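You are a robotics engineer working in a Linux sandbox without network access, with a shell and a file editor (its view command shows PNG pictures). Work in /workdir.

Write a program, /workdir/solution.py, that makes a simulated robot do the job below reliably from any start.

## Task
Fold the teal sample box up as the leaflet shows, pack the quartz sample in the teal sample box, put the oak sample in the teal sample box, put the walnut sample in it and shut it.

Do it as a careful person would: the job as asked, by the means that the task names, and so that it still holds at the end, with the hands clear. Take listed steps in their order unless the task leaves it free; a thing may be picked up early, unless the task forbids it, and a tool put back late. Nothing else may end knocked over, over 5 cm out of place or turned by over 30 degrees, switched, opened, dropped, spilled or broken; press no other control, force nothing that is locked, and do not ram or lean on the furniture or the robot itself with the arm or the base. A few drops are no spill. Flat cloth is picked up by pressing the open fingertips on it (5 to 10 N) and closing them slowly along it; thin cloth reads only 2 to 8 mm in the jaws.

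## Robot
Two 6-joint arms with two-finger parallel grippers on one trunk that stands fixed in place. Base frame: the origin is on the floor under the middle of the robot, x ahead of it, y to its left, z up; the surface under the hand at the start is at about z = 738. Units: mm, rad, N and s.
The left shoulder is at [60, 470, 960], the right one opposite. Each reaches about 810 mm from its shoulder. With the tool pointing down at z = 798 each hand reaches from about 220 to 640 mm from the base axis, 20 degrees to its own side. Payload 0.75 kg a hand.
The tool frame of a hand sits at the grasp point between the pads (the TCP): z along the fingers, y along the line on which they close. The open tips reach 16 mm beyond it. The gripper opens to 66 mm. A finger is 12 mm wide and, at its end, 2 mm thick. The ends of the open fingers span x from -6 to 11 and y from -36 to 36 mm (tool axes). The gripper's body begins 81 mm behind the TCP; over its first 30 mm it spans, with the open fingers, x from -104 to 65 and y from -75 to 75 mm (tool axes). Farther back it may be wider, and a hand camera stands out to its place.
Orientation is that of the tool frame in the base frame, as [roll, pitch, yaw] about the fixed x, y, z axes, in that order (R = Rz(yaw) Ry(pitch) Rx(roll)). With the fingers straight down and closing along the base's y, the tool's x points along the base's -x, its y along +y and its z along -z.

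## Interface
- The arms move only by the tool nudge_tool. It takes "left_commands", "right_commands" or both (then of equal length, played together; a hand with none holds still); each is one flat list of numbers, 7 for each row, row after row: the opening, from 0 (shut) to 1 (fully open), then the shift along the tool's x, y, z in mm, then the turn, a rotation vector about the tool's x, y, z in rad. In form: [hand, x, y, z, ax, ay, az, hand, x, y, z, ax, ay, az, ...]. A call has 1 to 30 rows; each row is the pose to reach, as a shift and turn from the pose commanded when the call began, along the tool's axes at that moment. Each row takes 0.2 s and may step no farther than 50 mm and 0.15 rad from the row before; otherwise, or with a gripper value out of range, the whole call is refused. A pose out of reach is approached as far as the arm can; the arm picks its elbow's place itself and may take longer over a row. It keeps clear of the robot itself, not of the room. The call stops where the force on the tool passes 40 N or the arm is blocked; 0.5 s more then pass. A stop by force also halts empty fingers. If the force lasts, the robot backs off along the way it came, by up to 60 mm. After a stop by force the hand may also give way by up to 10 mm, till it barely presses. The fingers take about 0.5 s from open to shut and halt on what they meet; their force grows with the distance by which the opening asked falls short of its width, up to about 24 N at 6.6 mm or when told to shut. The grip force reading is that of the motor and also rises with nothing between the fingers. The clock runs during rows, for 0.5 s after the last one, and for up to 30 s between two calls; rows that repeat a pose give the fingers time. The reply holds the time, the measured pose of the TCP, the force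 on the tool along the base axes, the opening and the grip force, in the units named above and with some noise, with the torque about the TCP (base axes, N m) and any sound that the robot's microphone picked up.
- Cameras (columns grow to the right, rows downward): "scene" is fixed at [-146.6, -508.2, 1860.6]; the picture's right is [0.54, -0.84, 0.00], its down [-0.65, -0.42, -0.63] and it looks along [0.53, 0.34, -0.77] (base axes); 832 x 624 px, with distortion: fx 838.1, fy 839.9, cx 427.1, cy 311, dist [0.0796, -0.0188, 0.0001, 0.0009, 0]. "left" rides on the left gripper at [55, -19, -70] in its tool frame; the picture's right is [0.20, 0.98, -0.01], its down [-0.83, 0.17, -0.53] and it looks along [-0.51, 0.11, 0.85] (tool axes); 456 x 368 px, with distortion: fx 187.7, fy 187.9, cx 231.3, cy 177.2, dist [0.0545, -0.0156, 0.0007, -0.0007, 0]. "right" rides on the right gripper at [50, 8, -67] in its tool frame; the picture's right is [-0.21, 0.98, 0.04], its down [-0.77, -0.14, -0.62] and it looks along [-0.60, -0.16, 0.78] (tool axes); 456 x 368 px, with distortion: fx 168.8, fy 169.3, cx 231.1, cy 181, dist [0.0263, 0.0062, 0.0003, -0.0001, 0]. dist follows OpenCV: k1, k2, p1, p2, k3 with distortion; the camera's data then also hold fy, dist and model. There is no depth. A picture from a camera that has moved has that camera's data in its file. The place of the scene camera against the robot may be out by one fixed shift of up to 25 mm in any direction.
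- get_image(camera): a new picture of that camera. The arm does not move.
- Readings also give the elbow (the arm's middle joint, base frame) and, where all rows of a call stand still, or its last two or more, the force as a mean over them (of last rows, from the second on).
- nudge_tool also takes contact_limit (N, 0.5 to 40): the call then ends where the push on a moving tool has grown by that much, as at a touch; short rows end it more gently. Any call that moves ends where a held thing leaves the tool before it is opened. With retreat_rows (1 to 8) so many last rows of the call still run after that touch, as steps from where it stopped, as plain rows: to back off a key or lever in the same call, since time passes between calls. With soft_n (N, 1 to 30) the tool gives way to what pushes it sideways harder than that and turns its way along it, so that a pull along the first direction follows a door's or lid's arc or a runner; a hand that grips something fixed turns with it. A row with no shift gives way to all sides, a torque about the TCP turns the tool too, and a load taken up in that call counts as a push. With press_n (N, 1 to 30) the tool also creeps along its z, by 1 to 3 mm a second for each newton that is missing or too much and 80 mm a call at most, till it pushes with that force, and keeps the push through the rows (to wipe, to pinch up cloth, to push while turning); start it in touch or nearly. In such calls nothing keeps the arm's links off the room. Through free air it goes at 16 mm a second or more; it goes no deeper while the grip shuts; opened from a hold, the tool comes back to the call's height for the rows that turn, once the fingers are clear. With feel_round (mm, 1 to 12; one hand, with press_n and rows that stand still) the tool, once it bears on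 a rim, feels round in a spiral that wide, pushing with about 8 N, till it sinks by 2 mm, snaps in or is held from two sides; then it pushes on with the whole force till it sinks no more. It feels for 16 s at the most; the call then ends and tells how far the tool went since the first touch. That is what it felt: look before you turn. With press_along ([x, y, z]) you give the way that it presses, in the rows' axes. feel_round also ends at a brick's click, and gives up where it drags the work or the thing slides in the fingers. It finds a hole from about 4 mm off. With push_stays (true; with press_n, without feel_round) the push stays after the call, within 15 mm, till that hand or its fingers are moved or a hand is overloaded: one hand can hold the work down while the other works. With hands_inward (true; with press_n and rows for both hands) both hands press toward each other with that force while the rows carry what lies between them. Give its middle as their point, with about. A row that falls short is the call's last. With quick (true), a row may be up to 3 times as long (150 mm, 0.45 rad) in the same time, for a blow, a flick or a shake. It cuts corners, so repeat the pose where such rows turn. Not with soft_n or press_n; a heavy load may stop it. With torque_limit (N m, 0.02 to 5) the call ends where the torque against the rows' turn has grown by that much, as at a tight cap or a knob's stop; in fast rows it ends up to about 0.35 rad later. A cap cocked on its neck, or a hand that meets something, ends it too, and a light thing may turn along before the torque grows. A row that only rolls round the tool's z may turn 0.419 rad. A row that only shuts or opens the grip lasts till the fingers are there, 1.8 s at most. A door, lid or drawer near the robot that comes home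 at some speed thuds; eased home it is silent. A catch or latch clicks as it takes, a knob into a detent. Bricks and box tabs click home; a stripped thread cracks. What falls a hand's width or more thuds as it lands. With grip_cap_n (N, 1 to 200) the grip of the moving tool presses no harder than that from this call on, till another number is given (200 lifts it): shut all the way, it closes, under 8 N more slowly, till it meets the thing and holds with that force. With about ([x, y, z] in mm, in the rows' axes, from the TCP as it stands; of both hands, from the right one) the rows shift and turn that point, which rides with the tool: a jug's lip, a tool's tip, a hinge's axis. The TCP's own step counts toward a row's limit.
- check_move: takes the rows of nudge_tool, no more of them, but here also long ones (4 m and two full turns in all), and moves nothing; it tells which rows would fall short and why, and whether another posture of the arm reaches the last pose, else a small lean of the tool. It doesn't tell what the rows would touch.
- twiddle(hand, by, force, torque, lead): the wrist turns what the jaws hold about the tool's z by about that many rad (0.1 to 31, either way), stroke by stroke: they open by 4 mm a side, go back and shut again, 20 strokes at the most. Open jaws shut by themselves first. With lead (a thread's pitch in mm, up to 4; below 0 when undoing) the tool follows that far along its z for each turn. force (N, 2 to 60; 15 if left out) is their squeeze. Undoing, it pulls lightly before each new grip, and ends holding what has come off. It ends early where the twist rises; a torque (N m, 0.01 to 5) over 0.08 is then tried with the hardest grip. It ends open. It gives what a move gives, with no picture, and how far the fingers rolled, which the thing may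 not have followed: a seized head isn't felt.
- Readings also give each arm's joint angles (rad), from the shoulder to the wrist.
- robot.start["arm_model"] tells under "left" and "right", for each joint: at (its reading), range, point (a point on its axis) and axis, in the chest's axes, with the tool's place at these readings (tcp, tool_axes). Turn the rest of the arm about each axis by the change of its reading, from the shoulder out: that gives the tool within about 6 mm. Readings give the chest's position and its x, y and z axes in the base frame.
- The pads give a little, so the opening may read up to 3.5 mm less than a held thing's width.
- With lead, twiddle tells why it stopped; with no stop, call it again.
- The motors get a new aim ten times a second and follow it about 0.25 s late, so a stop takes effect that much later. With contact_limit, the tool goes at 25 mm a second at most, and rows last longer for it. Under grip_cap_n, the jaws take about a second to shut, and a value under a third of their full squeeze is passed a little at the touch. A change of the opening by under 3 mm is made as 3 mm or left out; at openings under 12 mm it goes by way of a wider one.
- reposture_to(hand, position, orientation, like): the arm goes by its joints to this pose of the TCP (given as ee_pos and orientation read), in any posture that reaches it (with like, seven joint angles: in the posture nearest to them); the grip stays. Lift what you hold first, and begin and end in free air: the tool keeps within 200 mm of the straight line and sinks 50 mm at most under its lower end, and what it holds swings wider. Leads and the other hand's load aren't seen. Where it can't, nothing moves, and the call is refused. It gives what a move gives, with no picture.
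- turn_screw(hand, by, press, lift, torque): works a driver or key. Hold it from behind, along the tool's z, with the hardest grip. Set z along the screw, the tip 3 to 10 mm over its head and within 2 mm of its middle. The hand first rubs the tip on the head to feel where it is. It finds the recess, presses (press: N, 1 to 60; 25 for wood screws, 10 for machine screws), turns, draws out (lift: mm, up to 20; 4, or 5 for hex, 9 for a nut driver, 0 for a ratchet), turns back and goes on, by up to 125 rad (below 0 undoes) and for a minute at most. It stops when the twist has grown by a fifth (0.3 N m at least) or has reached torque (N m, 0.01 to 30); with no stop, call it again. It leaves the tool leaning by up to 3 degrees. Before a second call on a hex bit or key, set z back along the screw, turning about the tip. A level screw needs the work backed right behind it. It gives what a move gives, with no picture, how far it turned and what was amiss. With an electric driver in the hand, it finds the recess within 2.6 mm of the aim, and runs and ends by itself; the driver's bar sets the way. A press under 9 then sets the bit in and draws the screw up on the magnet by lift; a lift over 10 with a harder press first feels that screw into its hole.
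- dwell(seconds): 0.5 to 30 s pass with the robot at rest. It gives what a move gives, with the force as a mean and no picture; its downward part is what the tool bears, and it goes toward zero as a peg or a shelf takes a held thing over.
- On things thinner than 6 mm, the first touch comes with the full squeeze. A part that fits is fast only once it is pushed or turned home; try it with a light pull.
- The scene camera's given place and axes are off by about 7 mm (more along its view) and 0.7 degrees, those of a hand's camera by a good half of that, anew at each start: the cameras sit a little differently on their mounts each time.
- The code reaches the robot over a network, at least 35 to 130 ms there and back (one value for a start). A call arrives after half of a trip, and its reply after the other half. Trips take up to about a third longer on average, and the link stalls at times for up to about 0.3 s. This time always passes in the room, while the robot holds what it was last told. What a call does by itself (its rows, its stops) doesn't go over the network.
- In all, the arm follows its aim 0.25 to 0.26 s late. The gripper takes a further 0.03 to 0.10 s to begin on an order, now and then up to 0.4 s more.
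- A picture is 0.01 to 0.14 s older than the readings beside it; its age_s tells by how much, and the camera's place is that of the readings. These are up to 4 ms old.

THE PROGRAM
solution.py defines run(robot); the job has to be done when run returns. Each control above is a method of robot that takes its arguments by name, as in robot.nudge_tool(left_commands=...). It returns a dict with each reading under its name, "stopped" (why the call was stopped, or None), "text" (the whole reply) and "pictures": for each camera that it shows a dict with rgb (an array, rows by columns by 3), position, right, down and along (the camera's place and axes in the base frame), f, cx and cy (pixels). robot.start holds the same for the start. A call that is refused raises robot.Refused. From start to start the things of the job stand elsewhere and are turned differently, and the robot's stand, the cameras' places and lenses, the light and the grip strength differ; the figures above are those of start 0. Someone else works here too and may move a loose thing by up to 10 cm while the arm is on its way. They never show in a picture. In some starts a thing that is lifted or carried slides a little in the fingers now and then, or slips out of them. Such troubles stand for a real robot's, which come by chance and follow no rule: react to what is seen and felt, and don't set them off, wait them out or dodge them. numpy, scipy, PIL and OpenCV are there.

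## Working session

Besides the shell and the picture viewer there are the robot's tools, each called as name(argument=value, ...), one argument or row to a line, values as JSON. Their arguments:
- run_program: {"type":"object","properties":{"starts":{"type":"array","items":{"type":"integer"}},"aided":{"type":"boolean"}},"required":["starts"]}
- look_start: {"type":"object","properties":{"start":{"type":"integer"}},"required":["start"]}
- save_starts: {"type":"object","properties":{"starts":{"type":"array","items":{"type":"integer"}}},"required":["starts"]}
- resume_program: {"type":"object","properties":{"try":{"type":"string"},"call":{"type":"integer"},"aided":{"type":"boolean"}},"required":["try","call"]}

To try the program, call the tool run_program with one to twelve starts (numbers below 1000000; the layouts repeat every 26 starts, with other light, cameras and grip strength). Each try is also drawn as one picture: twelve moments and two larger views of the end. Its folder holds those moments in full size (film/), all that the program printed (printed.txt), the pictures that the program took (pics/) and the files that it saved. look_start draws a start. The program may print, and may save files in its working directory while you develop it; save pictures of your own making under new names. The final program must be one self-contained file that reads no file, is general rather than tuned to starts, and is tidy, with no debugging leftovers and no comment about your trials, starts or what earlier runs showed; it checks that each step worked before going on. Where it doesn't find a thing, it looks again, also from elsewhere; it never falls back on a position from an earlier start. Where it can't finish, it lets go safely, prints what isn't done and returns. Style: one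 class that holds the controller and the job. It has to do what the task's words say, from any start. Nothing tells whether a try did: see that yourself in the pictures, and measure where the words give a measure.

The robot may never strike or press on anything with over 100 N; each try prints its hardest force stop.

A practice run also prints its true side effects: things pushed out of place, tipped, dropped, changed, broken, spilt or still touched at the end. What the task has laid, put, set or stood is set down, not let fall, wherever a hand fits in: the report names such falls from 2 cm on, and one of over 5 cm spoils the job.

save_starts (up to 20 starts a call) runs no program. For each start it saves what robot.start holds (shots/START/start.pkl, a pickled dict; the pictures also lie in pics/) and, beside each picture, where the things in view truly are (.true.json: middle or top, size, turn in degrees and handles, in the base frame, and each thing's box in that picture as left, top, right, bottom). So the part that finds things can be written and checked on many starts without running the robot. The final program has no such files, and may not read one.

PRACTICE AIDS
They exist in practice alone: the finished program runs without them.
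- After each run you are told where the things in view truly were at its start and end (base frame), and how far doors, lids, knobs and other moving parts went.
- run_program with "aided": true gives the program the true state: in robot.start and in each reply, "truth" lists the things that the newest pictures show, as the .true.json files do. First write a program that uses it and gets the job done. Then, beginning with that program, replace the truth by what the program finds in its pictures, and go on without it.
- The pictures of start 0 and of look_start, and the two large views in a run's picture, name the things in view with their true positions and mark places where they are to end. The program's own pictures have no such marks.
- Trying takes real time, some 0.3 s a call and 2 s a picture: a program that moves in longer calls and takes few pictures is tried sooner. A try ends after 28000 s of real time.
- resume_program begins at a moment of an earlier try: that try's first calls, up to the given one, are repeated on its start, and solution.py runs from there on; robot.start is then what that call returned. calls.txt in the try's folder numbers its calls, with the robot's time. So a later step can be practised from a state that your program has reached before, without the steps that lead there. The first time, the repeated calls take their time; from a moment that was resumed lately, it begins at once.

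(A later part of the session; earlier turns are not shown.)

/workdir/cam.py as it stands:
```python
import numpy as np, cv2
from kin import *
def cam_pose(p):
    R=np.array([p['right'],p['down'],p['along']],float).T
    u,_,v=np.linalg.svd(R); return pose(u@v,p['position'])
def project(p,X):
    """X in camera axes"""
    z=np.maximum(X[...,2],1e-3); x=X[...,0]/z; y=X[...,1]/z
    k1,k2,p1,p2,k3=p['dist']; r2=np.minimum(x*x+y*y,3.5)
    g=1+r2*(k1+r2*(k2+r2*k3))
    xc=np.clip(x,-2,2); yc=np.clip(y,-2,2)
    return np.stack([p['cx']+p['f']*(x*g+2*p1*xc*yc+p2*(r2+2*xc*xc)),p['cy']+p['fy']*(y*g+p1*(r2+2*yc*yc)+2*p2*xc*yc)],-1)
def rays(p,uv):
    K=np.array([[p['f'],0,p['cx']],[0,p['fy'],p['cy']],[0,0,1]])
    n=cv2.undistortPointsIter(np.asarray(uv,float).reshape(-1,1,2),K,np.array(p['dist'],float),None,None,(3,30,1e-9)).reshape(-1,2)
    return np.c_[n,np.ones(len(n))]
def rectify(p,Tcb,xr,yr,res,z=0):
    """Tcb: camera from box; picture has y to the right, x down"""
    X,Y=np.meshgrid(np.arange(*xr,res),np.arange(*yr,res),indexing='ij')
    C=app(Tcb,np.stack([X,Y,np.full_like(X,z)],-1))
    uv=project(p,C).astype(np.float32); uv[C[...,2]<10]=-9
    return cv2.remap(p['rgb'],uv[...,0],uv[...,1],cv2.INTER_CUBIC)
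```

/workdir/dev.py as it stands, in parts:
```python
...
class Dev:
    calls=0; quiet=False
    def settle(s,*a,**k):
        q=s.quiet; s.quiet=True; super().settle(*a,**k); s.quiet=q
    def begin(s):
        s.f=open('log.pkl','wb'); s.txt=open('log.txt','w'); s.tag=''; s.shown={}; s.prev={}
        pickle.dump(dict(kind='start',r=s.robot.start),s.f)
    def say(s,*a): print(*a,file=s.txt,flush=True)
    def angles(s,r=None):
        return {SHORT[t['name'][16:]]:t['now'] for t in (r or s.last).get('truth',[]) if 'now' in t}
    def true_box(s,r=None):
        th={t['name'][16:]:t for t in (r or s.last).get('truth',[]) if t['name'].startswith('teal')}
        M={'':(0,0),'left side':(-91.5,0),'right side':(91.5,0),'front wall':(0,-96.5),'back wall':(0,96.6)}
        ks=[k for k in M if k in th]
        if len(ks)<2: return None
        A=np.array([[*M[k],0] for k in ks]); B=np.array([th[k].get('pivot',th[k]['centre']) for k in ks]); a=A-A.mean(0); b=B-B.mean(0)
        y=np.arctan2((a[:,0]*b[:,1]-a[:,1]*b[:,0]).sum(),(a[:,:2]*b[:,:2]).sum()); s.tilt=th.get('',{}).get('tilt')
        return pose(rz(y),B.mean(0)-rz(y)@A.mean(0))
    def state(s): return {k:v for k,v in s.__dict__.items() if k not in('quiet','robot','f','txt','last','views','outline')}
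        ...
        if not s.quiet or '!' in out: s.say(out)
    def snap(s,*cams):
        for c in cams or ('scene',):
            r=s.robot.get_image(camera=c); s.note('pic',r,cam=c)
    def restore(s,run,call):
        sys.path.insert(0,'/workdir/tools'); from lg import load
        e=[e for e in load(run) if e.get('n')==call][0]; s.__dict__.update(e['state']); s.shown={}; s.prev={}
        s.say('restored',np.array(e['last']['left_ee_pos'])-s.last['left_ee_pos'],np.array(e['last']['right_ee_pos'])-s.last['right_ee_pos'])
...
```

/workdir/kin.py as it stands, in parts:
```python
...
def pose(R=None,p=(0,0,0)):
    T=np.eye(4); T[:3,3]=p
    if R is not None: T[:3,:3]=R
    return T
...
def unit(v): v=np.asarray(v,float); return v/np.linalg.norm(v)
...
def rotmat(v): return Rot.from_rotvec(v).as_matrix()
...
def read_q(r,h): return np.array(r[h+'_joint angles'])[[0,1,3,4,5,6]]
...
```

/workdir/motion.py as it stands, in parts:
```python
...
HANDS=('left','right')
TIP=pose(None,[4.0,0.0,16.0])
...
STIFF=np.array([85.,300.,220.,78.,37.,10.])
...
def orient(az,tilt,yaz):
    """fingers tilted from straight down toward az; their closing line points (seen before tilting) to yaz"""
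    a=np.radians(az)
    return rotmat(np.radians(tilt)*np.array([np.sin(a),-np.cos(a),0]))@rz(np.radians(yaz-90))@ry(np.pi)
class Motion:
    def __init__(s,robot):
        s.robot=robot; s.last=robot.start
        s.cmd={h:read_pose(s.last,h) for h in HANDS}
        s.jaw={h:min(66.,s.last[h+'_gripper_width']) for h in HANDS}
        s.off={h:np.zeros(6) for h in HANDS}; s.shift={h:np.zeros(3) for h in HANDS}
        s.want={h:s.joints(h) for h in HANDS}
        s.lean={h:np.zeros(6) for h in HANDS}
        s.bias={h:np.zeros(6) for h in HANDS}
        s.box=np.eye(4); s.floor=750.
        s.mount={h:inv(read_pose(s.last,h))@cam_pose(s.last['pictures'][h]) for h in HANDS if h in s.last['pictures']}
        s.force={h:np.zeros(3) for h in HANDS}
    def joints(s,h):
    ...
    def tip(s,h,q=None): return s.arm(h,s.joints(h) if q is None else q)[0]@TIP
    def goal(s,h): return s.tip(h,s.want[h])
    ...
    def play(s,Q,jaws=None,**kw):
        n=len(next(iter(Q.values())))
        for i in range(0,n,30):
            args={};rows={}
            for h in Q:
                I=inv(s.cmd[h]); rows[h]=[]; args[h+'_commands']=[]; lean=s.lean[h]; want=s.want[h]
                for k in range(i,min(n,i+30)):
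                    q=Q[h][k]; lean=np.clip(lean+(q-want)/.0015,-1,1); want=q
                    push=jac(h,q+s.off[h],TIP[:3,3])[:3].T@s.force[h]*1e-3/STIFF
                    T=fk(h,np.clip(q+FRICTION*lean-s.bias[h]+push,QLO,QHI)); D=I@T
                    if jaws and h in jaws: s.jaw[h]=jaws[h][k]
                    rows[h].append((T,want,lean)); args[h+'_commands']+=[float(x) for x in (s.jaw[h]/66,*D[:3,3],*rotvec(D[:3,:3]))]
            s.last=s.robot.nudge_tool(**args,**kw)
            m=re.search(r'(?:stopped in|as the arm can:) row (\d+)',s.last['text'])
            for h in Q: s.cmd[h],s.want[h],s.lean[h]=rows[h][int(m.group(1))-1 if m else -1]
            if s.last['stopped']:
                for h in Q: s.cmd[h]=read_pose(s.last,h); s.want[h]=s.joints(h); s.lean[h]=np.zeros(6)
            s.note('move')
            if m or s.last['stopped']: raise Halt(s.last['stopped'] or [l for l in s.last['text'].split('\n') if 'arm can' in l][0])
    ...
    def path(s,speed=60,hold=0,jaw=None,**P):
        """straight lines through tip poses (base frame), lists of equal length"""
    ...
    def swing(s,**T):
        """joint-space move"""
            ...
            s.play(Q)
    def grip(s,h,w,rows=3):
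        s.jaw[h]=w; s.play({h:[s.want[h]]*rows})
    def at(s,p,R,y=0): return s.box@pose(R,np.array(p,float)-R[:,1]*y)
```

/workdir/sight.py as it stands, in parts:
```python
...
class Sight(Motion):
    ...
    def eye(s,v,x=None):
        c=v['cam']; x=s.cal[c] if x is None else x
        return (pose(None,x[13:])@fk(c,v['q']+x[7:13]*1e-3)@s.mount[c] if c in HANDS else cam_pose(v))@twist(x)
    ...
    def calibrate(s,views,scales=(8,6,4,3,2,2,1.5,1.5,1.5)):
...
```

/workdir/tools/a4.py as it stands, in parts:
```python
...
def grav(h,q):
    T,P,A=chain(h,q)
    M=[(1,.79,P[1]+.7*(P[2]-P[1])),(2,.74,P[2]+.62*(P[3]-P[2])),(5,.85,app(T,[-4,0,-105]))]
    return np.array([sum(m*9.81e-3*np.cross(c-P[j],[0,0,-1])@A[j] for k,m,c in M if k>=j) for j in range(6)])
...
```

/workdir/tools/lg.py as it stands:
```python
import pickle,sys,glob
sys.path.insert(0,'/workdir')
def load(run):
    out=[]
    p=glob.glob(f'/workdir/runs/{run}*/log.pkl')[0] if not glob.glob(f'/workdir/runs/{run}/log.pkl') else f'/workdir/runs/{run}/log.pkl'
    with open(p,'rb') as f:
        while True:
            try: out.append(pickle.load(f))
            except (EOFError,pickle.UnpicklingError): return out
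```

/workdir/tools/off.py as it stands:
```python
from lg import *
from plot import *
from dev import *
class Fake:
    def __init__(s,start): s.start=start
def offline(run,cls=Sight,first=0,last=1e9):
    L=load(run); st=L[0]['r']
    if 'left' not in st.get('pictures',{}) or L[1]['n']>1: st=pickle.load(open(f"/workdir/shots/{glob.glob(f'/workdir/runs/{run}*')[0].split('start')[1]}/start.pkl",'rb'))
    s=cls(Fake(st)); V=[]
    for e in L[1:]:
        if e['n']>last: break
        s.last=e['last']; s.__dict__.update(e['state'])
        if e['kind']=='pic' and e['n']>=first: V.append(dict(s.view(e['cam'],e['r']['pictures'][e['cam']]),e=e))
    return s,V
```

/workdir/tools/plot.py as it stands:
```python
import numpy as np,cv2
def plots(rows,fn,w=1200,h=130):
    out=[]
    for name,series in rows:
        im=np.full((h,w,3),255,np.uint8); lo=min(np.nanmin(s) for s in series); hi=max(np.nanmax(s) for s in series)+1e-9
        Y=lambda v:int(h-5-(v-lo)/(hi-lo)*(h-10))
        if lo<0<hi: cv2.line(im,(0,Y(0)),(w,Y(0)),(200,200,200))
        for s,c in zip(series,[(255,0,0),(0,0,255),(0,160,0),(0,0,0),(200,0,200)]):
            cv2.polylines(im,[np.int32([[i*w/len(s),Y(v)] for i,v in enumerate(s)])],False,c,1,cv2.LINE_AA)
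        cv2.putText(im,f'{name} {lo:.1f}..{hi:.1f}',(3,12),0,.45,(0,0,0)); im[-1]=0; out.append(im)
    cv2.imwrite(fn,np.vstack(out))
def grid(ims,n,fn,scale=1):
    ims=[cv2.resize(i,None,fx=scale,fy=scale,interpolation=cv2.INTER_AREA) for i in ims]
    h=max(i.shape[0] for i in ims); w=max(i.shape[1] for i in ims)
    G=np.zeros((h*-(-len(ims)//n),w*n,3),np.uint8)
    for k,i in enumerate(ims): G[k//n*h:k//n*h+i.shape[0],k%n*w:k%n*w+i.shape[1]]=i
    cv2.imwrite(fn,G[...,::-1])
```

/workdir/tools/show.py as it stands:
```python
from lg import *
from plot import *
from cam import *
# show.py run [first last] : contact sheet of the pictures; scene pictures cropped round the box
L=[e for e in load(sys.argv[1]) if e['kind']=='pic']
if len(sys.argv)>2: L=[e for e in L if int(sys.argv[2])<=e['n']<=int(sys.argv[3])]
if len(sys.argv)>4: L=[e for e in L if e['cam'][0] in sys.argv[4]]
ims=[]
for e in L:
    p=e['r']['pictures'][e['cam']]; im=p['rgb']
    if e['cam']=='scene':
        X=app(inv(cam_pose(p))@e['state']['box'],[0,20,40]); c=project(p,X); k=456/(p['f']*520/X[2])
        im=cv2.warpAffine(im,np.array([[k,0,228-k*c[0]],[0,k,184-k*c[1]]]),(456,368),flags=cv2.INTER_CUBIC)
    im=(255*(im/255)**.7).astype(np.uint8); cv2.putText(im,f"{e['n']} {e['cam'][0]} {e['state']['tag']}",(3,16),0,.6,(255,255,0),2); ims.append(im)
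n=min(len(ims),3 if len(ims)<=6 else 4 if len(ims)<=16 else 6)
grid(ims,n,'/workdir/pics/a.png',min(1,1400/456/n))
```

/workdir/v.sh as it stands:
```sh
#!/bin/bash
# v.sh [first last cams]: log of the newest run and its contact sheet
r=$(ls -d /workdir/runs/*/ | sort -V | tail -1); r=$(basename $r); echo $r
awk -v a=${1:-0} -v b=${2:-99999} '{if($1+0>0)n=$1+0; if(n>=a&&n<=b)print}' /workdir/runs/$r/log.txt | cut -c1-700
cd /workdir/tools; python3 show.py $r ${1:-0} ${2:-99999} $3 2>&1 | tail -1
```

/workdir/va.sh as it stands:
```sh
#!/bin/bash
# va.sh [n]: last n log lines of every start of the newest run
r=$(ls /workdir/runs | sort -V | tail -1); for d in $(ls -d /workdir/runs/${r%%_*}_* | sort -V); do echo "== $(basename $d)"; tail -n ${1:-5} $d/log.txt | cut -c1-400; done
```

run_program(
  starts=[1,0,19],
  aided=true,
)

```text
start 1: the program ran to its end; ended at 75 s after 55 calls; force stops 0; side effects: none; picture: runs/023_start1/film.png
truly, at the start (base frame, mm): teal sample box middle [433.0, 4.0, 744.0], turned 10.0 degrees; quartz sample middle [353.0, -285.0, 752.0], turned 177.0 degrees; teal sample box inside top [433.0, 6.0, 745.0], turned 10.0 degrees; oak sample middle [490.0, -388.0, 752.0], turned 115.0 degrees; walnut sample middle [369.0, -420.0, 752.0], turned -111.0 degrees; teal sample box left side middle [317.0, -16.0, 744.0], turned to 0.0 degrees (shut 90.0, open 0.0); teal sample box left back ear middle [296.0, 104.0, 744.0], turned to 0.0 degrees (shut 90.0, open 0.0); teal sample box back wall middle [412.0, 125.0, 744.0], turned to -0.0 degrees (shut 90.0, open 0.0); teal sample box left front ear middle [339.0, -137.0, 744.0], turned to -0.0 degrees (shut 90.0, open 0.0); teal sample box front wall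 middle [454.0, -116.0, 744.0], turned to -0.0 degrees (shut 90.0, open 0.0); teal sample box right side middle [548.0, 25.0, 744.0], turned to 0.0 degrees (shut 90.0, open 0.0); teal sample box wall top middle [459.0, -145.0, 744.0], turned to -0.0 degrees (shut 90.0, open 0.0); teal sample box right back ear middle [527.0, 144.0, 744.0], turned to 0.0 degrees (shut 90.0, open 0.0); teal sample box left lid wing middle [285.0, 225.0, 744.0], turned to 0.0 degrees (shut 90.0, open 0.0); teal sample box lid middle [391.0, 240.0, 744.0], turned to 0.0 degrees (shut 90.0, open 0.0); teal sample box inner wall middle [464.0, -173.0, 744.0], turned to 0.0 degrees (shut 90.0, open 0.0)
truly, at the end (base frame, mm): teal sample box middle [412.0, 25.0, 744.0], turned -1.0 degrees; quartz sample middle [353.0, -285.0, 752.0], turned 177.0 degrees; teal sample box inside top [412.0, 27.0, 745.0], turned -1.0 degrees; oak sample middle [490.0, -388.0, 752.0], turned 115.0 degrees; walnut sample middle [369.0, -420.0, 752.0], turned -111.0 degrees; teal sample box left lid wing middle [309.0, 270.0, 744.0], turned to 0.1 degrees (shut 90.0, open 0.0); teal sample box front wall middle [410.0, -97.0, 744.0], turned to 0.0 degrees (shut 90.0, open 0.0); teal sample box lid middle [416.0, 264.0, 744.0], turned to 0.0 degrees (shut 90.0, open 0.0); teal sample box wall top middle [410.0, -126.0, 744.0], turned to 0.1 degrees (shut 90.0, open 0.0); teal sample box inner wall middle [410.0, -154.0, 744.0], turned to -0.0 degrees (shut 90.0, open 0.0); teal sample box lid flap middle [418.0, 377.0, 744.0], turned to 0.0 degrees (shut 90.0, open 0.0); teal sample box left front ear middle [293.0, -95.0, 744.0], turned to 0.0 degrees (shut 90.0, open 0.0); teal sample box left side middle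 [295.0, 27.0, 744.0], turned to 0.0 degrees (shut 90.0, open 0.0); teal sample box right front ear middle [527.0, -99.0, 744.0], turned to 0.0 degrees (shut 90.0, open 0.0); teal sample box left back ear middle [297.0, 149.0, 744.0], turned to 0.0 degrees (shut 90.0, open 0.0); teal sample box back wall middle [414.0, 148.0, 744.0], turned to -0.0 degrees (shut 90.0, open 0.0)
truly, parts that move: teal sample box left side turns from 90 (shut) to 0 (open) degrees: 0 at the start, 0 to 0 on the way, 0 at the end; teal sample box left back ear turns from 90 (shut) to 0 (open) degrees: 0 at the start, 0 to 0 on the way, 0 at the end; teal sample box back wall turns from 90 (shut) to 0 (open) degrees: -0 at the start, -0 to -0 on the way, -0 at the end; teal sample box left front ear turns from 90 (shut) to 0 (open) degrees: -0 at the start, -0 to -0 on the way, 0 at the end; teal sample box front wall turns from 90 (shut) to 0 (open) degrees: -0 at the start, -0 to -0 on the way, 0 at the end; teal sample box right side turns from 90 (shut) to 0 (open) degrees: 0 at the start, 0 to 0 on the way, 0 at the end; teal sample box wall top turns from 90 (shut) to 0 (open) degrees: -0 at the start, -0 to 0.1 on the way, 0.1 at the end; teal sample box right back ear turns from 90 (shut) to 0 (open) degrees: 0 at the start, 0 to 0 on the way, 0 at the end

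start 0: the program ran to its end; ended at 79 s after 55 calls; force stops 0; side effects: none; picture: runs/023_start0/film.png
truly, at the start (base frame, mm): teal sample box middle [460.0, -36.0, 739.0], turned 7.0 degrees; quartz sample middle [502.0, -336.0, 748.0], turned 19.0 degrees; teal sample box inside top [460.0, -34.0, 741.0], turned 7.0 degrees; oak sample middle [687.0, -310.0, 748.0], turned -41.0 degrees; walnut sample middle [656.0, -417.0, 748.0], turned -167.0 degrees; teal sample box left back ear middle [330.0, 72.0, 739.0], turned to 0.0 degrees (shut 90.0, open 0.0); teal sample box back wall middle [446.0, 86.0, 739.0], turned to -0.0 degrees (shut 90.0, open 0.0); teal sample box left side middle [343.0, -49.0, 739.0], turned to 0.0 degrees (shut 90.0, open 0.0); teal sample box left lid wing middle [326.0, 193.0, 739.0], turned to 0.0 degrees (shut 90.0, open 0.0); teal sample box lid middle [433.0, 202.0, 739.0], turned to 0.0 degrees (shut 90.0, open 0.0); teal sample box right back ear middle [562.0, 99.0, 739.0], turned to 0.0 degrees (shut 90.0, open 0.0); teal sample box inner wall middle [480.0, -214.0, 739.0], turned to 0.0 degrees (shut 90.0, open 0.0); teal sample box left front ear middle [357.0, -171.0, 739.0], turned to -0.0 degrees (shut 90.0, open 0.0); teal sample box wall top middle [477.0, -186.0, 739.0], turned to -0.0 degrees (shut 90.0, open 0.0); teal sample box right side middle [576.0, -22.0, 739.0], turned to 0.0 degrees (shut 90.0, open 0.0); teal sample box front wall middle [474.0, -157.0, 739.0], turned to -0.0 degrees (shut 90.0, open 0.0)
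truly, at the end (base frame, mm): teal sample box middle [423.0, 30.0, 739.0], turned 0.0 degrees; quartz sample middle [502.0, -336.0, 748.0], turned 19.0 degrees; teal sample box inside top [423.0, 31.0, 741.0], turned 0.0 degrees; oak sample middle [687.0, -310.0, 748.0], turned -41.0 degrees; walnut sample middle [656.0, -417.0, 748.0], turned -167.0 degrees; teal sample box front wall middle [423.0, -93.0, 739.0], turned to 0.0 degrees (shut 90.0, open 0.0); teal sample box lid middle [424.0, 269.0, 739.0], turned to 0.0 degrees (shut 90.0, open 0.0); teal sample box left front ear middle [306.0, -92.0, 739.0], turned to 0.0 degrees (shut 90.0, open 0.0); teal sample box wall top middle [422.0, -121.0, 739.0], turned to 0.2 degrees (shut 90.0, open 0.0); teal sample box left side middle [306.0, 30.0, 739.0], turned to 0.0 degrees (shut 90.0, open 0.0); teal sample box inner wall middle [422.0, -150.0, 740.0], turned to -0.0 degrees (shut 90.0, open 0.0); teal sample box left lid wing middle [317.0, 273.0, 739.0], turned to 0.1 degrees (shut 90.0, open 0.0); teal sample box lid flap middle [425.0, 381.0, 739.0], turned to 0.0 degrees (shut 90.0, open 0.0); teal sample box right lid wing middle [531.0, 272.0, 739.0], turned to 0.0 degrees (shut 90.0, open 0.0); teal sample box back wall middle [424.0, 152.0, 739.0], turned to -0.0 degrees (shut 90.0, open 0.0); teal sample box right front ear middle [540.0, -93.0, 739.0], turned to 0.0 degrees (shut 90.0, open 0.0)
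truly, parts that move: teal sample box left back ear turns from 90 (shut) to 0 (open) degrees: 0 at the start, 0 to 0 on the way, 0 at the end; teal sample box back wall turns from 90 (shut) to 0 (open) degrees: -0 at the start, -0.1 to -0 on the way, -0 at the end; teal sample box left side turns from 90 (shut) to 0 (open) degrees: 0 at the start, 0 to 0 on the way, 0 at the end; teal sample box left lid wing turns from 90 (shut) to 0 (open) degrees: 0 at the start, 0 to 0.1 on the way, 0.1 at the end; teal sample box lid turns from 90 (shut) to 0 (open) degrees: 0 at the start, 0 to 0.1 on the way, 0 at the end; teal sample box right back ear turns from 90 (shut) to 0 (open) degrees: 0 at the start, 0 to 0 on the way, 0 at the end; teal sample box inner wall turns from 90 (shut) to 0 (open) degrees: 0 at the start, 0 to 0 on the way, -0 at the end; teal sample box left front ear turns from 90 (shut) to 0 (open) degrees: -0 at the start, -0 to -0 on the way, 0 at the end

start 19: the program ran to its end; ended at 82 s after 55 calls; force stops 0; side effects: none; picture: runs/023_start19/film.png
truly, at the start (base frame, mm): teal sample box middle [288.0, -67.0, 750.0], turned 15.0 degrees; quartz sample middle [581.0, -213.0, 759.0], turned -159.0 degrees; teal sample box inside top [288.0, -65.0, 752.0], turned 15.0 degrees; oak sample middle [245.0, -330.0, 759.0], turned 161.0 degrees; walnut sample middle [474.0, -443.0, 759.0], turned 27.0 degrees; teal sample box right side middle [402.0, -37.0, 750.0], turned to 0.0 degrees (shut 90.0, open 0.0); teal sample box right back ear middle [370.0, 81.0, 750.0], turned to 0.0 degrees (shut 90.0, open 0.0); teal sample box back wall middle [257.0, 51.0, 750.0], turned to -0.0 degrees (shut 90.0, open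 0.0); teal sample box right front ear middle [433.0, -156.0, 750.0], turned to -0.0 degrees (shut 90.0, open 0.0); teal sample box front wall middle [319.0, -185.0, 750.0], turned to -0.0 degrees (shut 90.0, open 0.0); teal sample box left side middle [175.0, -97.0, 750.0], turned to 0.0 degrees (shut 90.0, open 0.0); teal sample box right lid wing middle [330.0, 195.0, 750.0], turned to 0.0 degrees (shut 90.0, open 0.0); teal sample box wall top middle [327.0, -213.0, 750.0], turned to -0.0 degrees (shut 90.0, open 0.0); teal sample box lid middle [227.0, 165.0, 750.0], turned to 0.0 degrees (shut 90.0, open 0.0); teal sample box inner wall middle [334.0, -241.0, 750.0], turned to 0.0 degrees (shut 90.0, open 0.0); teal sample box left front ear middle [206.0, -215.0, 750.0], turned to -0.0 degrees (shut 90.0, open 0.0)
truly, at the end (base frame, mm): teal sample box middle [409.0, 30.0, 750.0], turned 1.0 degrees; quartz sample middle [581.0, -213.0, 759.0], turned -159.0 degrees; teal sample box inside top [409.0, 31.0, 752.0], turned 1.0 degrees; oak sample middle [245.0, -330.0, 759.0], turned 161.0 degrees; walnut sample middle [474.0, -443.0, 759.0], turned 27.0 degrees; teal sample box left front ear middle [294.0, -95.0, 750.0], turned to 0.0 degrees (shut 90.0, open 0.0); teal sample box front wall middle [411.0, -93.0, 750.0], turned to -0.0 degrees (shut 90.0, open 0.0); teal sample box wall top middle [411.0, -122.0, 750.0], turned to 0.2 degrees (shut 90.0, open 0.0); teal sample box left lid wing middle [298.0, 271.0, 750.0], turned to 0.1 degrees (shut 90.0, open 0.0); teal sample box lid middle [405.0, 269.0, 750.0], turned to 0.0 degrees (shut 90.0, open 0.0); teal sample box inner wall middle [412.0, -150.0, 751.0], turned to -0.0 degrees (shut 90.0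, open 0.0); teal sample box left side middle [292.0, 28.0, 750.0], turned to 0.0 degrees (shut 90.0, open 0.0); teal sample box lid flap middle [404.0, 381.0, 750.0], turned to 0.0 degrees (shut 90.0, open 0.0); teal sample box left back ear middle [290.0, 150.0, 750.0], turned to -0.0 degrees (shut 90.0, open 0.0); teal sample box back wall middle [407.0, 152.0, 750.0], turned to -0.0 degrees (shut 90.0, open 0.0); teal sample box right lid wing middle [512.0, 274.0, 750.0], turned to 0.0 degrees (shut 90.0, open 0.0)
truly, parts that move: teal sample box right side turns from 90 (shut) to 0 (open) degrees: 0 at the start, 0 to 0 on the way, 0 at the end; teal sample box right back ear turns from 90 (shut) to 0 (open) degrees: 0 at the start, 0 to 0 on the way, 0 at the end; teal sample box back wall turns from 90 (shut) to 0 (open) degrees: -0 at the start, -0 to -0 on the way, -0 at the end; teal sample box right front ear turns from 90 (shut) to 0 (open) degrees: -0 at the start, -0 to 0.1 on the way, 0.1 at the end; teal sample box front wall turns from 90 (shut) to 0 (open) degrees: -0 at the start, -0 to -0 on the way, -0 at the end; teal sample box left side turns from 90 (shut) to 0 (open) degrees: 0 at the start, 0 to 0 on the way, 0 at the end; teal sample box right lid wing turns from 90 (shut) to 0 (open) degrees: 0 at the start, 0 to 0 on the way, 0 at the end; teal sample box wall top turns from 90 (shut) to 0 (open) degrees: -0 at the start, -0 to 0.2 on the way, 0.2 at the end
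```

```bash
cd /workdir && ./va.sh 8
```

```text
== 023_start0
13 [98 90 96 78 81 89 73 87 98] [-4.3 -2.4 -1.6] -0.1 [460. -36. 739.] 6.5
left [ -2.4  -0.1  -1.7 -12.3  -0.9  -1.    0.1   0.3   0.8  -4.3   1.9  35.9  -0.3   1.4  -2.2  -1.2]
right [  1.5  -4.   -0.4  -7.9   0.2   0.    0.   13.4   9.2  -7.8 -72.9  32.2  -2.1  -1.    1.7   1.1]
55 [ 99  92  98  87 100  94  99  91  80  90  97  93  99  99  82] [-6.  -2.1 -1. ] 0.1 [423.4  29.6 739. ] -0.3
left [ -2.1  -0.1  -2.6 -12.5  -4.   -2.3   0.2   1.3  -0.6   4.    0.5  31.2   4.1   0.9  -2.1  -0.1]
right [  1.2  -4.1  -0.9  -9.5   2.    1.4   0.   16.6   1.7   3.8 -73.9  26.9  -1.5  -0.7   1.9   0.1]
== 023_start1
13 [ 62  99  99  96 100 100  84  96  98] [ 5.   5.8 -2. ] 0.6 [433.   4. 744.] 10.1
left [  -2.5   -1.3   -0.7   -3.4    4.6    2.     0.1   28.     2.6    3.1 -122.2   -4.4  -14.7   -0.4   -1.4   -0.3]
right [ -3.1   0.5   5.7  -7.6  -0.   -0.5  -0.    7.8   5.6 -10.5   4.3 -29.6  51.1   0.7   0.5   0. ]
55 [ 82  98 100  93  98  97  98  99  98  98  99 100 100 100  97] [ 3.4  4.9 -2.6] 0.7 [412.4  25.4 744. ] -0.9
left [  -2.3   -1.4   -0.5   -5.4    4.5    1.7    0.1   30.1    7.7   -2.  -122.7   -1.9  -12.7   -1.2   -1.7   -0.7]
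right [ -3.2   0.5   5.5  -6.3   0.7   0.3  -0.1   6.3   1.2   0.4   3.8 -35.5  48.7   1.3   0.9   0.2]
== 023_start19
13 [79 98 90 98 97 97 92 92 89] [ 8.7 -3.  -1.8] -0.3 [288.4 -66.8 750. ] 14.4
left [  6.2  -1.5  -5.3  -4.3   1.1  -0.9  -0.2   7.3  -2.3 -10.3  -6.8 -23.  -36.7   1.6   1.1  -2.2]
right [ -1.8   2.8  -1.5   4.6   4.7   7.3  -0.1  -1.8  18.1 -21.6 -10.8 -20.3 -37.1  -1.7  -1.4   1.3]
55 [86 92 95 98 93 98 95 97 79 99 91 99 97 97 89] [ 6.5 -1.7 -1.4] -0.1 [408.6  29.6 750. ] 0.9
left [  6.4  -1.6  -6.   -7.   -1.2  -2.4   0.1   6.5   4.7  -5.6  -3.6 -26.  -36.1   0.6   0.1  -1. ]
right [ -1.9   2.9  -1.9   6.1   5.7   8.   -0.2  -0.1   5.2  -7.5 -11.2 -23.3 -41.7  -0.7  -0.5   0.1]
```

```bash
cd /workdir && python3 - <<'E'
t=open('dev.py').read()
t=t.replace("return pose(rz(y),B.mean(0)-rz(y)@A.mean(0))","return s.gauge@pose(rz(y),B.mean(0)-rz(y)@A.mean(0))").replace("calls=0; quiet=False","calls=0; quiet=False; gauge=np.eye(4)")
t=t.replace("""        e=[e for e in load(run) if e.get('n')==call][0]; s.__dict__""","""        import glob
        E=[e for d in glob.glob(f'/workdir/runs/{run}*') for e in load(os.path.basename(d)) if e.get('n')==call or (call is None and 'n' in e)][::-1]
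        e=min(E,key=lambda e:sum(abs(np.array(e['last'][k])-s.last[k]).sum() for k in ('left_ee_pos','right_ee_pos'))+.1*abs(e['last']['t']-s.last['t'])); s.__dict__""")
t=t.replace("    def snap(s,*cams):","""    def mark(s):
        pickle.dump(dict(kind='mark',last=s.last,state=s.state(),n=s.calls),s.f); s.f.flush(); s.say(s.calls,'MARK')
    def snap(s,*cams):""")
open('dev.py','w').write(t)
E
cat > tools/b5.py <<'E'
from off import *
for k in (0,1,19):
    run=f'023_start{k}'; s,V=offline(run,first=41); s.calibrate(V); s.gauge=np.eye(4); s.gauge=s.box@inv(Dev.true_box(s))
    with open(f'/workdir/runs/{run}/log.pkl','ab') as f: pickle.dump(dict(kind='mark',last=s.last,state=Dev.state(s),n=55),f)
    print(len(V),s.gauge[:3,3])
E
(cd tools; python3 b5.py)
cat >> job.py <<'E'
    def pin(s,h,p,R,force=20):
        s.path(speed=120,jaw={h:0},**{h:s.at([*p[:2],p[2]+12],R)}); s.path(**{h:s.at(p,R)})
        s.force[h]=np.array([0,0,-force]); s.grip(h,0,1)
    def unpin(s,h,rise=60):
        s.force[h]=np.zeros(3); s.path(speed=150,**{h:pose(None,[0,0,rise])@s.goal(h)})
def lean(x,y,yaz):
    """fingers leaning by x and y degrees toward those axes"""
    a,b=np.tan(np.radians([x,y])); z=unit([a,b,-1]); c=np.array([np.cos(np.radians(yaz)),np.sin(np.radians(yaz)),0]); c=unit(c-z*(c@z))
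    return np.c_[np.cross(c,z),c,z]
E
cat > solution.py <<'E'
import sys; sys.path.insert(0,'/workdir')
from dev import *
@guarded
def run(s):
    s.restore('023',55); at=s.at; s.snap('scene')
    RR=orient(70,42,150); s.jaw['right']=0
    s.swing(right=at([0,-20,60],RR),left=at([120,70,90],lean(-15,-42,0)))
    s.pin('right',[0,-20,1.5],RR)
    for k,R,n in ((1,lean(-17,-42,0),'Rs'),(-1,lean(17,-20,0),'Ls')):
        def f(a,r,y=45):
            t=np.radians(a); return at([k*(91.5+r*np.cos(t)+1.5*np.sin(t)),y,r*np.sin(t)-1.5*np.cos(t)+4.5*abs(R[2,0])],R,k*32.6)
        s.path(speed=120,left=[pose(None,[0,0,80])@f(0,60),f(8,60)]); s.settle('left')
        s.path(left=[f(0,57),f(-1,55),f(-1,51)],speed=25)
        for a in [0,5,10,15,20,30,40,50]:
            t=np.radians(a); F=s.box[:3,:3]@[-k*np.cos(t),0,-np.sin(t)]*11; s.force['left']=F; s.force['right']=np.array([-.6*F[0],0,-20])
            s.path(left=f(a,51),right=s.goal('right'),speed=25)
        s.force['left']=np.zeros(3); s.force['right']=np.array([0,0,-20.])
        s.path(left=[f(50,65)],right=[s.goal('right')]); s.snap('scene','left')
        if s.angles()[n]>10:
            s.path(left=[f(25,65,65),f(5,62,65),f(7,44,65)])
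            for a,b in ((7,45),(45,90),(90,130),(130,155),(155,60)): s.path(left=[f(x,44,65) for x in np.linspace(a,b,6)])
        s.path(speed=120,left=pose(None,[0,0,50])@s.goal('left'))
    s.snap('scene','left')
E
```

```text
10 [-7.2 -6.5 -0.9]
10 [ 1.8  0.2 -3.6]
10 [ 4.1 -2.8 -3. ]
```

resume_program(
  try="023_start0",
  call=55,
  aided=true,
)

```text
start 0: the program ran to its end; ended at 122 s after 41 calls; force stops 0; side effects: sample box is still touched; picture: runs/024_start0/film.png
truly, at the start (base frame, mm): teal sample box middle [460.0, -36.0, 739.0], turned 7.0 degrees; quartz sample middle [502.0, -336.0, 748.0], turned 19.0 degrees; teal sample box inside top [460.0, -34.0, 741.0], turned 7.0 degrees; oak sample middle [687.0, -310.0, 748.0], turned -41.0 degrees; walnut sample middle [656.0, -417.0, 748.0], turned -167.0 degrees; teal sample box left back ear middle [330.0, 72.0, 739.0], turned to 0.0 degrees (shut 90.0, open 0.0); teal sample box back wall middle [446.0, 86.0, 739.0], turned to -0.0 degrees (shut 90.0, open 0.0); teal sample box left side middle [343.0, -49.0, 739.0], turned to 0.0 degrees (shut 90.0, open 0.0); teal sample box left lid wing middle [326.0, 193.0, 739.0], turned to 0.0 degrees (shut 90.0, open 0.0); teal sample box lid middle [433.0, 202.0, 739.0], turned to 0.0 degrees (shut 90.0, open 0.0); teal sample box right back ear middle [562.0, 99.0, 739.0], turned to 0.0 degrees (shut 90.0, open 0.0); teal sample box inner wall middle [480.0, -214.0, 739.0], turned to 0.0 degrees (shut 90.0, open 0.0); teal sample box left front ear middle [357.0, -171.0, 739.0], turned to -0.0 degrees (shut 90.0, open 0.0); teal sample box wall top middle [477.0, -186.0, 739.0], turned to -0.0 degrees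 (shut 90.0, open 0.0); teal sample box right side middle [576.0, -22.0, 739.0], turned to 0.0 degrees (shut 90.0, open 0.0); teal sample box front wall middle [474.0, -157.0, 739.0], turned to -0.0 degrees (shut 90.0, open 0.0)
truly, at the end (base frame, mm): teal sample box middle [427.0, 32.0, 739.0], turned 0.0 degrees; quartz sample middle [502.0, -336.0, 748.0], turned 19.0 degrees; teal sample box inside top [427.0, 33.0, 741.0], turned 0.0 degrees; oak sample middle [687.0, -310.0, 748.0], turned -41.0 degrees; walnut sample middle [656.0, -417.0, 748.0], turned -167.0 degrees; teal sample box front wall middle [426.0, -91.0, 739.0], turned to 0.0 degrees (shut 90.0, open 0.0); teal sample box left side middle [310.0, 32.0, 739.0], turned to -0.0 degrees (shut 90.0, open 0.0); teal sample box right side middle [544.0, 31.0, 739.0], turned to 0.0 degrees (shut 90.0, open 0.0); teal sample box wall top middle [426.0, -120.0, 739.0], turned to 0.2 degrees (shut 90.0, open 0.0); teal sample box left back ear middle [311.0, 154.0, 739.0], turned to 0.0 degrees (shut 90.0, open 0.0); teal sample box left front ear middle [309.0, -90.0, 739.0], turned to 0.0 degrees (shut 90.0, open 0.0); teal sample box back wall middle [428.0, 154.0, 739.0], turned to 0.0 degrees (shut 90.0, open 0.0); teal sample box inner wall middle [426.0, -148.0, 740.0], turned to -0.0 degrees (shut 90.0, open 0.0); teal sample box right front ear middle [543.0, -92.0, 739.0], turned to 0.0 degrees (shut 90.0, open 0.0); teal sample box right back ear middle [545.0, 153.0, 739.0], turned to 0.0 degrees (shut 90.0, open 0.0); teal sample box left lid wing middle [321.0, 275.0, 739.0], turned to 0.1 degrees (shut 90.0, open 0.0)
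truly, parts that move: teal sample box left back ear turns from 90 (shut) to 0 (open) degrees: 0 at the start, 0 to 0 on the way, 0 at the end; teal sample box back wall turns from 90 (shut) to 0 (open) degrees: -0 at the start, -0.1 to -0 on the way, 0 at the end; teal sample box left side turns from 90 (shut) to 0 (open) degrees: 0 at the start, 0 to 8.9 on the way, -0 at the end; teal sample box left lid wing turns from 90 (shut) to 0 (open) degrees: 0 at the start, 0 to 0.1 on the way, 0.1 at the end; teal sample box lid turns from 90 (shut) to 0 (open) degrees: 0 at the start, 0 to 0.1 on the way, 0 at the end; teal sample box right back ear turns from 90 (shut) to 0 (open) degrees: 0 at the start, 0 to 0 on the way, 0 at the end; teal sample box inner wall turns from 90 (shut) to 0 (open) degrees: 0 at the start, 0 to 0 on the way, -0 at the end; teal sample box left front ear turns from 90 (shut) to 0 (open) degrees: -0 at the start, -0 to -0 on the way, 0 at the end
```

```bash
cd /workdir && ./v.sh
```

```text
024_start0
restored [-0.2 -0.1  0. ] [-0.2  0.  -0.1]
57  L(121 69 87.1|1 -1 -3|w66 F13) R(1 -22 56.8|1 -2 -3|w0 F2)
58  R(0 -21 8.0|0 -1 -5|w0 F7)
59  R(3 -17 7.0|3 3 6|w0 F15) bx=2 by=3
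60 
61  L(116 46 12.2|-3 -4 -3|w66 F3)
66  L(110 50 8.2|-1 0 2|w66 F17)
67  L(73 26 12.7|-38 -24 6|w66 F5) R(5 -17 6.5|5 3 5|w0 F26)
68  L(74 29 13.2|-36 -21 2|w66 F6) bx=3
69  L(72 31 12.9|-38 -19 -3|w66 F15)
70  L(72 32 13.0|-38 -18 -7|w66 F16)
71  L(71 34 13.1|-38 -16 -11|w66 F17)
72  L(67 37 19.6|-38 -13 -13|w66 F17)
73  L(66 40 26.5|-34 -10 -14|w66 F16)
74  L(65 42 32.2|-28 -7 -14|w66 F16)
75  L(106 54 59.7|3 4 3|w66 F4)
78  L(106 53 109.4|4 3 2|w66 F5)
79  L(-119 50 26.5|0 2 10|w66 F6)
82  L(-109 49 7.6|2 1 0|w66 F4)
83  L(-108 48 8.5|3 0 0|w66 F9) R(3 -19 6.0|3 1 4|w0 F24) by=2
84  L(-109 50 9.1|2 1 -4|w66 F9)
85  L(-109 49 12.8|2 1 -5|w66 F9) Ls=5
86  L(-109 50 16.9|1 2 -5|w66 F11) Ls=9
87  L(-87 58 25.9|21 10 -0|w66 F6) Ls=-0
88  L(-86 60 31.8|19 12 -2|w66 F6)
89  L(-84 61 36.0|16 13 -6|w66 F6)
90  L(-81 62 39.9|13 14 -8|w66 F6)
91  L(-101 48 57.8|2 -0 -1|w66 F9)
94  L(-101 47 109.2|2 -1 0|w66 F6)
```

```bash
cd /workdir && cat > tools/ff.py <<'E'
from off import *
h=sys.argv[2]
for e in load(sys.argv[1]):
    if e['kind']=='move' and int(sys.argv[3])<=e['n']<=int(sys.argv[4]):
        S=e['state']; q=read_q(e['last'],h); qc=ik(h,S['cmd'][h],q)[0]
        print(e['n'],np.array(e['last'][h+'_ft_force']),np.array(e['last'][h+'_wrist_torque'])*10,'F',S['force'][h].round(),'q-want',((q-S['want'][h])*1e3).round(),'cmd-q',((qc-q)*1e3).round(),S['lean'][h])
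E
cd tools; python3 ff.py 024 left 64 68;python3 ff.py 024 left 80 91
```

```text
64 [13.8 -7.8 -6.4] [ 0.5  0.4 -1.1] F [0. 0. 0.] q-want [-3.  7. -5.  2.  4.  1.] cmd-q [ -7. -41.  21.  -0.  -9. -11.] [-1. -1.  1.  1. -1. -1.]
65 [16.2 -7.2 -6.5] [-0.2  2.  -1.3] F [0. 0. 0.] q-want [ -3. -10.  16.   8.  -3.  -4.] cmd-q [ -3. -29.   4. -10.  -5.  -7.] [-0.3 -1.   1.   0.2 -1.  -1. ]
66 [13.8 -6.5 -6.6] [ 1.  -2.   1.5] F [0. 0. 0.] q-want [  1. -15.  24.   4. -13. -13.] cmd-q [ -3. -24.  -5.  -4.  12.   2.] [ 1. -1.  1.  1.  1. -1.]
67 [ 3.4 -3.3 -2.6] [ 0.3 -1.6  1.7] F [-11.  -0.   0.] q-want [ 60. -15.  18.   5.  55.  -5.] cmd-q [-12. -17.   1.  -4.   7.   1.] [ 0.8 -1.  -0.8  0.8  1.  -0.1]
68 [ 4.6 -2.5 -3.7] [-1.1 -1.5  1.8] F [-11.  -0.  -1.] q-want [54. -8. 19.  7. 54. -8.] cmd-q [ -6. -22.  -0. -11.   6.   5.] [ 0.5 -1.  -1.  -0.4  1.   1. ]
80 [-2.7  5.9  2.4] [-2.2 -0.7  0.5] F [0. 0. 0.] q-want [  2.  -8.   7. -44.  -1.  44.] cmd-q [ -1.  16. -16.  34.   5. -36.] [ 1.  1. -1. -1.  1.  1.]
81 [-3.9  4.7  2.3] [-1.3 -1.  -0.3] F [0. 0. 0.] q-want [ -1.   1.  -0.  14.  -1. -17.] cmd-q [ -4.  13. -13.  13.   5.  -9.] [-0.3  1.  -1.   1.   1.  -1. ]
82 [ 0.5 -1.9  3.1] [ 2.2  0.8 -0.6] F [0. 0. 0.] q-want [ -5.   0.  -2.  26.   4. -29.] cmd-q [-3. 13.  2. -5. -6.  6.] [-1.  1.  1. -1. -1.  1.]
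83 [-8.7  2.9 -0.6] [ 2.7  3.9 -0.8] F [11.  0.  0.] q-want [ -6.   1.  -1.   8.  -3. -14.] cmd-q [-47. -12. -10.   7. -18. -13.] [ 1.  -0.7  1.  -1.  -0.1  1. ]
84 [-6.5 -1.7 -5.8] [-1.3  2.2  0.7] F [11.  0. -1.] q-want [ -8.  10.  -2.  16.  -6. -11.] cmd-q [-45. -23.  -9.  -1.  -7. -15.] [ 1.  -1.   0.9 -1.   1.   1. ]
85 [-5.  -3.9 -6.6] [-2.2  1.7  0.9] F [11.  0. -2.] q-want [ -8.  12.  -1.  39.  -8. -32.] cmd-q [-44. -23.  -9. -24.  -0.   6.] [ 1.  -1.   0.7 -1.   1.   1. ]
86 [-5.  -4.5 -8.9] [-2.8  1.4  1.4] F [11.  0. -3.] q-want [-6. 12. -1. 11. -5. -0.] cmd-q [-45. -21. -10.   4.   1. -26.] [ 1.  -1.   0.4 -1.   1.   1. ]
87 [ 1.3  0.8 -6.2] [-2.5 -0.5  0.3] F [10.  0. -4.] q-want [-54.   5.  -7.  30.  -8. -35.] cmd-q [  4. -13.  -9. -15.   6.   8.] [ 1.  -1.  -0.5 -1.   1.   1. ]
88 [ 1.7 -0.3 -5.4] [-1.3 -0.2  0.5] F [10.  0. -5.] q-want [-51.   7.  -1.  17.  -8. -25.] cmd-q [ -0. -12. -15.  -2.  12.  -1.] [-0.8 -1.  -1.  -1.   1.   1. ]
89 [ 0.  -0.2 -6.3] [-1.5 -0.9 -1.3] F [ 8.  0. -7.] q-want [-45.  12.  -3.  19.   7. -33.] cmd-q [ -2. -14. -10.  -3.   2.   4.] [-1. -1. -1. -1.  1. -1.]
90 [ 0.1 -0.5 -5.9] [-1.3 -1.4 -1. ] F [ 7.  0. -8.] q-want [-42.  14.   2.  30.   3. -38.] cmd-q [  1. -13. -12.  -7.  10.  10.] [-1. -1. -1.  1.  1. -1.]
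91 [ 3.8 -5.6 -5.5] [-2.1 -1.1 -1.3] F [0. 0. 0.] q-want [ -8.   6.  -5.  35.   2. -42.] cmd-q [  6. -16.   6.  -7.   3.  16.] [ 1.  -1.   1.   1.   1.  -0.7]
```

```bash
cd /workdir && cat > tools/b6.py <<'E'
from off import *
from a4 import grav
np.set_printoptions(precision=2)
for runs in (['023_start0','024_start0'],['022_start1','023_start1'],['022_start19','023_start19'],['022_start4']):
  for h in HANDS:
    D=[]
    for run in runs:
      prev=None
      for e in load(run):
        if e['kind']!='move': continue
        S=e['state']; q=read_q(e['last'],h); qc=ik(h,S['cmd'][h],q)[0]; J=jac(h,q)
        if prev is not None and abs(prev-q).max()<.003: continue
        prev=q
        tau=-J[:3].T@e['last'][h+'_ft_force']*1e-3-J[3:].T@e['last'][h+'_wrist_torque']
        D.append([(qc-q)*1e3,tau,grav(h,q),np.full(6,fk(h,q)[2,3]>800),S['lean'][h],np.full(6,abs(q[4])>.4)])
    D=np.array(D); o=f'{runs[0][4:]} {h[0]} {len(D)}'
    for j in range(6):
        d,t,g,free,l,ok=D[D[:,5,0]>0][:,:,j].T; A=np.c_[t,g] if j in(1,2,4) else t[:,None]; c=np.linalg.lstsq(A,d,rcond=None)[0]; f=free>0
        c2=np.linalg.lstsq(np.c_[t*0+1,abs(g)][f] if j in (1,2) else np.ones((f.sum(),1)),abs(t[f]),rcond=None)[0]
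        o+=f' |K{1e3/c[0]:.0f} {c[1:]}~{np.std(A@c-d):.1f} fr{c2}'
    print(o)
    if runs[0]=='023_start0' and h=='left': f=D[:,3,0]>0; print(D[f][:,[1,2,4],1].T); print(D[f][:,[1,2,4],2].T)
E
cd tools; python3 b6.py
```

```text
start0 l 58 |K3980 []~6.6 fr[0.29] |K155 [-1.61]~11.7 fr[0.31 0.09] |K282 [0.02]~8.6 fr[1.12 0.11] |K208 []~7.2 fr[0.16] |K4575 [14.63]~6.8 fr[0.89] |K29 []~9.8 fr[0.03]
[[ 0.05  0.75 -0.14 -0.45 -0.45 -1.22 -1.39  1.58 -1.21 -1.12 -0.1  -0.17 -0.34 -0.66 -0.19 -0.85  0.03 -1.85 -2.5  -1.38 -2.29]
 [ 4.78  5.74  6.78  7.98  6.84  5.55  4.75  6.13  5.53  4.74  7.45  3.11  6.09  5.47  5.02  5.76  9.75  9.71  9.64  6.77  6.52]
 [-1.    1.    1.    1.   -1.   -1.   -1.    1.   -1.   -1.    1.   -1.    1.   -1.   -1.    1.    1.   -0.12 -1.   -1.   -1.  ]]
[[ 2.2   0.74 -1.76 -2.21  2.14 -0.21 -0.86  1.2  -0.72 -0.63 -1.72  2.07 -2.2   1.45  2.48 -2.26 -2.07 -1.56 -0.92  1.28 -1.19]
 [ 3.86  3.15  3.35  3.55  3.08  3.33  3.89  2.92  3.3   3.89  3.43  3.3   3.18  3.02  3.47  3.76  3.78  3.7   3.82  3.04  3.42]
 [ 1.    1.   -1.   -1.    1.   -1.   -1.    1.   -1.   -1.   -1.    1.   -1.    1.    1.   -1.   -1.   -1.   -1.    1.   -1.  ]]
start0 r 46 |K65 []~6.2 fr[0.33] |K280 [-0.75]~9.7 fr[0.3  0.07] |K322 [1.29]~7.1 fr[ 3.43 -0.45] |K52 []~3.9 fr[0.1] |K438 [-59.09]~7.4 fr[1.29] |K17 []~4.6 fr[0.03]
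start1 l 33 |K80 []~6.2 fr[0.33] |K228 [0.42]~6.4 fr[ 0.84 -0.02] |K247 [-1.38]~5.1 fr[ 2.13 -0.16] |K48 []~6.2 fr[0.16] |K543 [19.21]~5.7 fr[0.77] |K6 []~7.9 fr[0.03]
start1 r 35 |K66 []~7.7 fr[0.36] |K339 [-0.89]~10.1 fr[0.36 0.06] |K388 [1.14]~6.8 fr[ 2.61 -0.14] |K43 []~5.3 fr[0.15] |K499 [-11.57]~7.3 fr[1.41] |K14 []~4.9 fr[0.03]
start19 l 34 |K63 []~5.4 fr[0.25] |K310 [0.78]~8.0 fr[-0.73  0.28] |K246 [-1.94]~4.8 fr[1.45 0.  ] |K38 []~7.8 fr[0.12] |K495 [7.3]~6.8 fr[0.78] |K8 []~8.1 fr[0.03]
start19 r 35 |K83 []~5.6 fr[0.36] |K258 [-1.26]~10.8 fr[-0.63  0.22] |K284 [0.54]~3.8 fr[0.5  0.41] |K64 []~4.6 fr[0.16] |K285 [-19.17]~7.8 fr[1.12] |K148 []~5.2 fr[0.03]
start4 l 7 |K223 []~3.8 fr[0.36] |K209 [-0.08]~6.7 fr[ 0.77 -0.04] |K258 [-0.03]~2.5 fr[ 4.53 -0.82] |K426 []~5.8 fr[0.19] |K-129 [31.01]~4.3 fr[0.81] |K46 []~4.8 fr[0.03]
start4 r 7 |K260 []~2.7 fr[0.39] |K-446 [-0.39]~12.4 fr[-0.01  0.07] |K1302 [0.57]~1.9 fr[25.95 -6.19] |K-368 []~3.8 fr[0.06] |K443 [-31.3]~2.3 fr[1.69] |K-17 []~2.8 fr[0.03]
```

```bash
cd /workdir
python3 - <<'E'
t=open('/workdir/motion.py').read()
t=t.replace("""    def grip(s,h,w,rows=3):
        s.jaw[h]=w; s.play({h:[s.want[h]]*rows})""","""    def grip(s,h,w,rows=3,**kw):
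        s.jaw[h]=w; s.play({h:[s.want[h]]*rows},**kw)
        return s.last[h+'_gripper_width']""")
t=t.replace("push=jac(h,q+s.off[h],TIP[:3,3])[:3].T@s.force[h]*1e-3/STIFF","d=s.force[h]-s.pushing[h]; s.pushing[h]=s.pushing[h]+d/min(n-k,np.linalg.norm(d)//7+1)\n                    push=jac(h,q+s.off[h],TIP[:3,3])[:3].T@s.pushing[h]*1e-3/STIFF")
t=t.replace("s.force={h:np.zeros(3) for h in HANDS}","s.force={h:np.zeros(3) for h in HANDS}; s.pushing=dict(s.force)")
open('/workdir/motion.py','w').write(t)
t=open('/workdir/job.py').read()
t=t.replace("s.grip(h,0,1)","s.grip(h,0,3)").replace("s.path(speed=120,jaw={h:0}","p=np.add(p,[0,0,4.5*abs(R[2,0])+1]); s.path(speed=120,jaw={h:0}")
t=t.replace("def lean(x","""    def prise(s,h,hinge,out,length,R0,top=48):
        \"\"\"one fingertip bears down beside the crease, the other squeezes the panel's edge, and the hand rolls over\"\"\"
        hinge=np.array([*hinge,0.]); out=np.array([*out,0.]); up=np.array([0,0,1.]); foot=hinge-7*out+1.5*up
        def at(a,gap=0,z=0):
            t=np.radians(a); d=hinge+length*(np.cos(t)*out+np.sin(t)*up)-.3*up-foot
            R=rotmat(np.cross(out,up)*np.arctan2(d[2],d@out))@R0
            return s.at(foot+d/2+gap/2*out+(z+4.5*abs(R0[2,0]))*up,R)
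        wide=length+7.8
        s.path(speed=120,jaw={h:wide+5},**{h:[at(0,5,50),at(0,5,12)]}); s.settle(h); s.path(speed=30,**{h:at(0,5,1)})
        s.force[h]=-20*up; s.grip(h,wide+5); s.say('dz',s.tip(h)[2,1]*wide)
        s.grip(h,wide-10,5,grip_cap_n=12); s.say('dz',s.tip(h)[2,1]*wide)
        for a in (5,10,20,30,40,top): s.path(speed=40,**{h:at(a,0,1)})
        s.force[h]=0*up; s.path(jaw={h:66},**{h:at(top,6,4)}); s.path(speed=120,**{h:at(top,6,40)})
def lean(x""")
open('/workdir/job.py','w').write(t)
E
cat > solution.py <<'E'
import sys; sys.path.insert(0,'/workdir')
from dev import *
@guarded
def run(s):
    s.restore('023',55); at=s.at; s.snap('scene')
    RR=orient(80,30,150); s.jaw['right']=0
    s.swing(right=at([0,-75,60],RR),left=at([115,65,70],lean(0,-12,0)))
    s.pin('right',[0,-75,1.5],RR)
    for k,n in ((1,'Rs'),(-1,'Ls')):
        s.prise('left',(k*91.5,65),(k,0),51,lean(0,-12,0)); s.snap('scene','left')
        R=lean(-12,-35,0) if k>0 else lean(12,-10,0)
        def f(a,r,y=65):
            t=np.radians(a); return at([k*(91.5+r*np.cos(t)+1.5*np.sin(t)),y,r*np.sin(t)-1.5*np.cos(t)+4.5*abs(R[2,0])],R,k*32.6)
        if s.angles()[n]>10:
            s.path(speed=120,left=[f(45,85),f(25,66)]);s.path(left=[f(6,60),f(9,44)])
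            for a,b in ((9,45),(45,90),(90,130),(130,155),(155,60)): s.path(left=[f(x,44,65) for x in np.linspace(a,b,6)])
        s.path(speed=120,left=pose(None,[0,0,50])@s.goal('left'))
    s.snap('scene','left')
E
```

```text
(no output)
```

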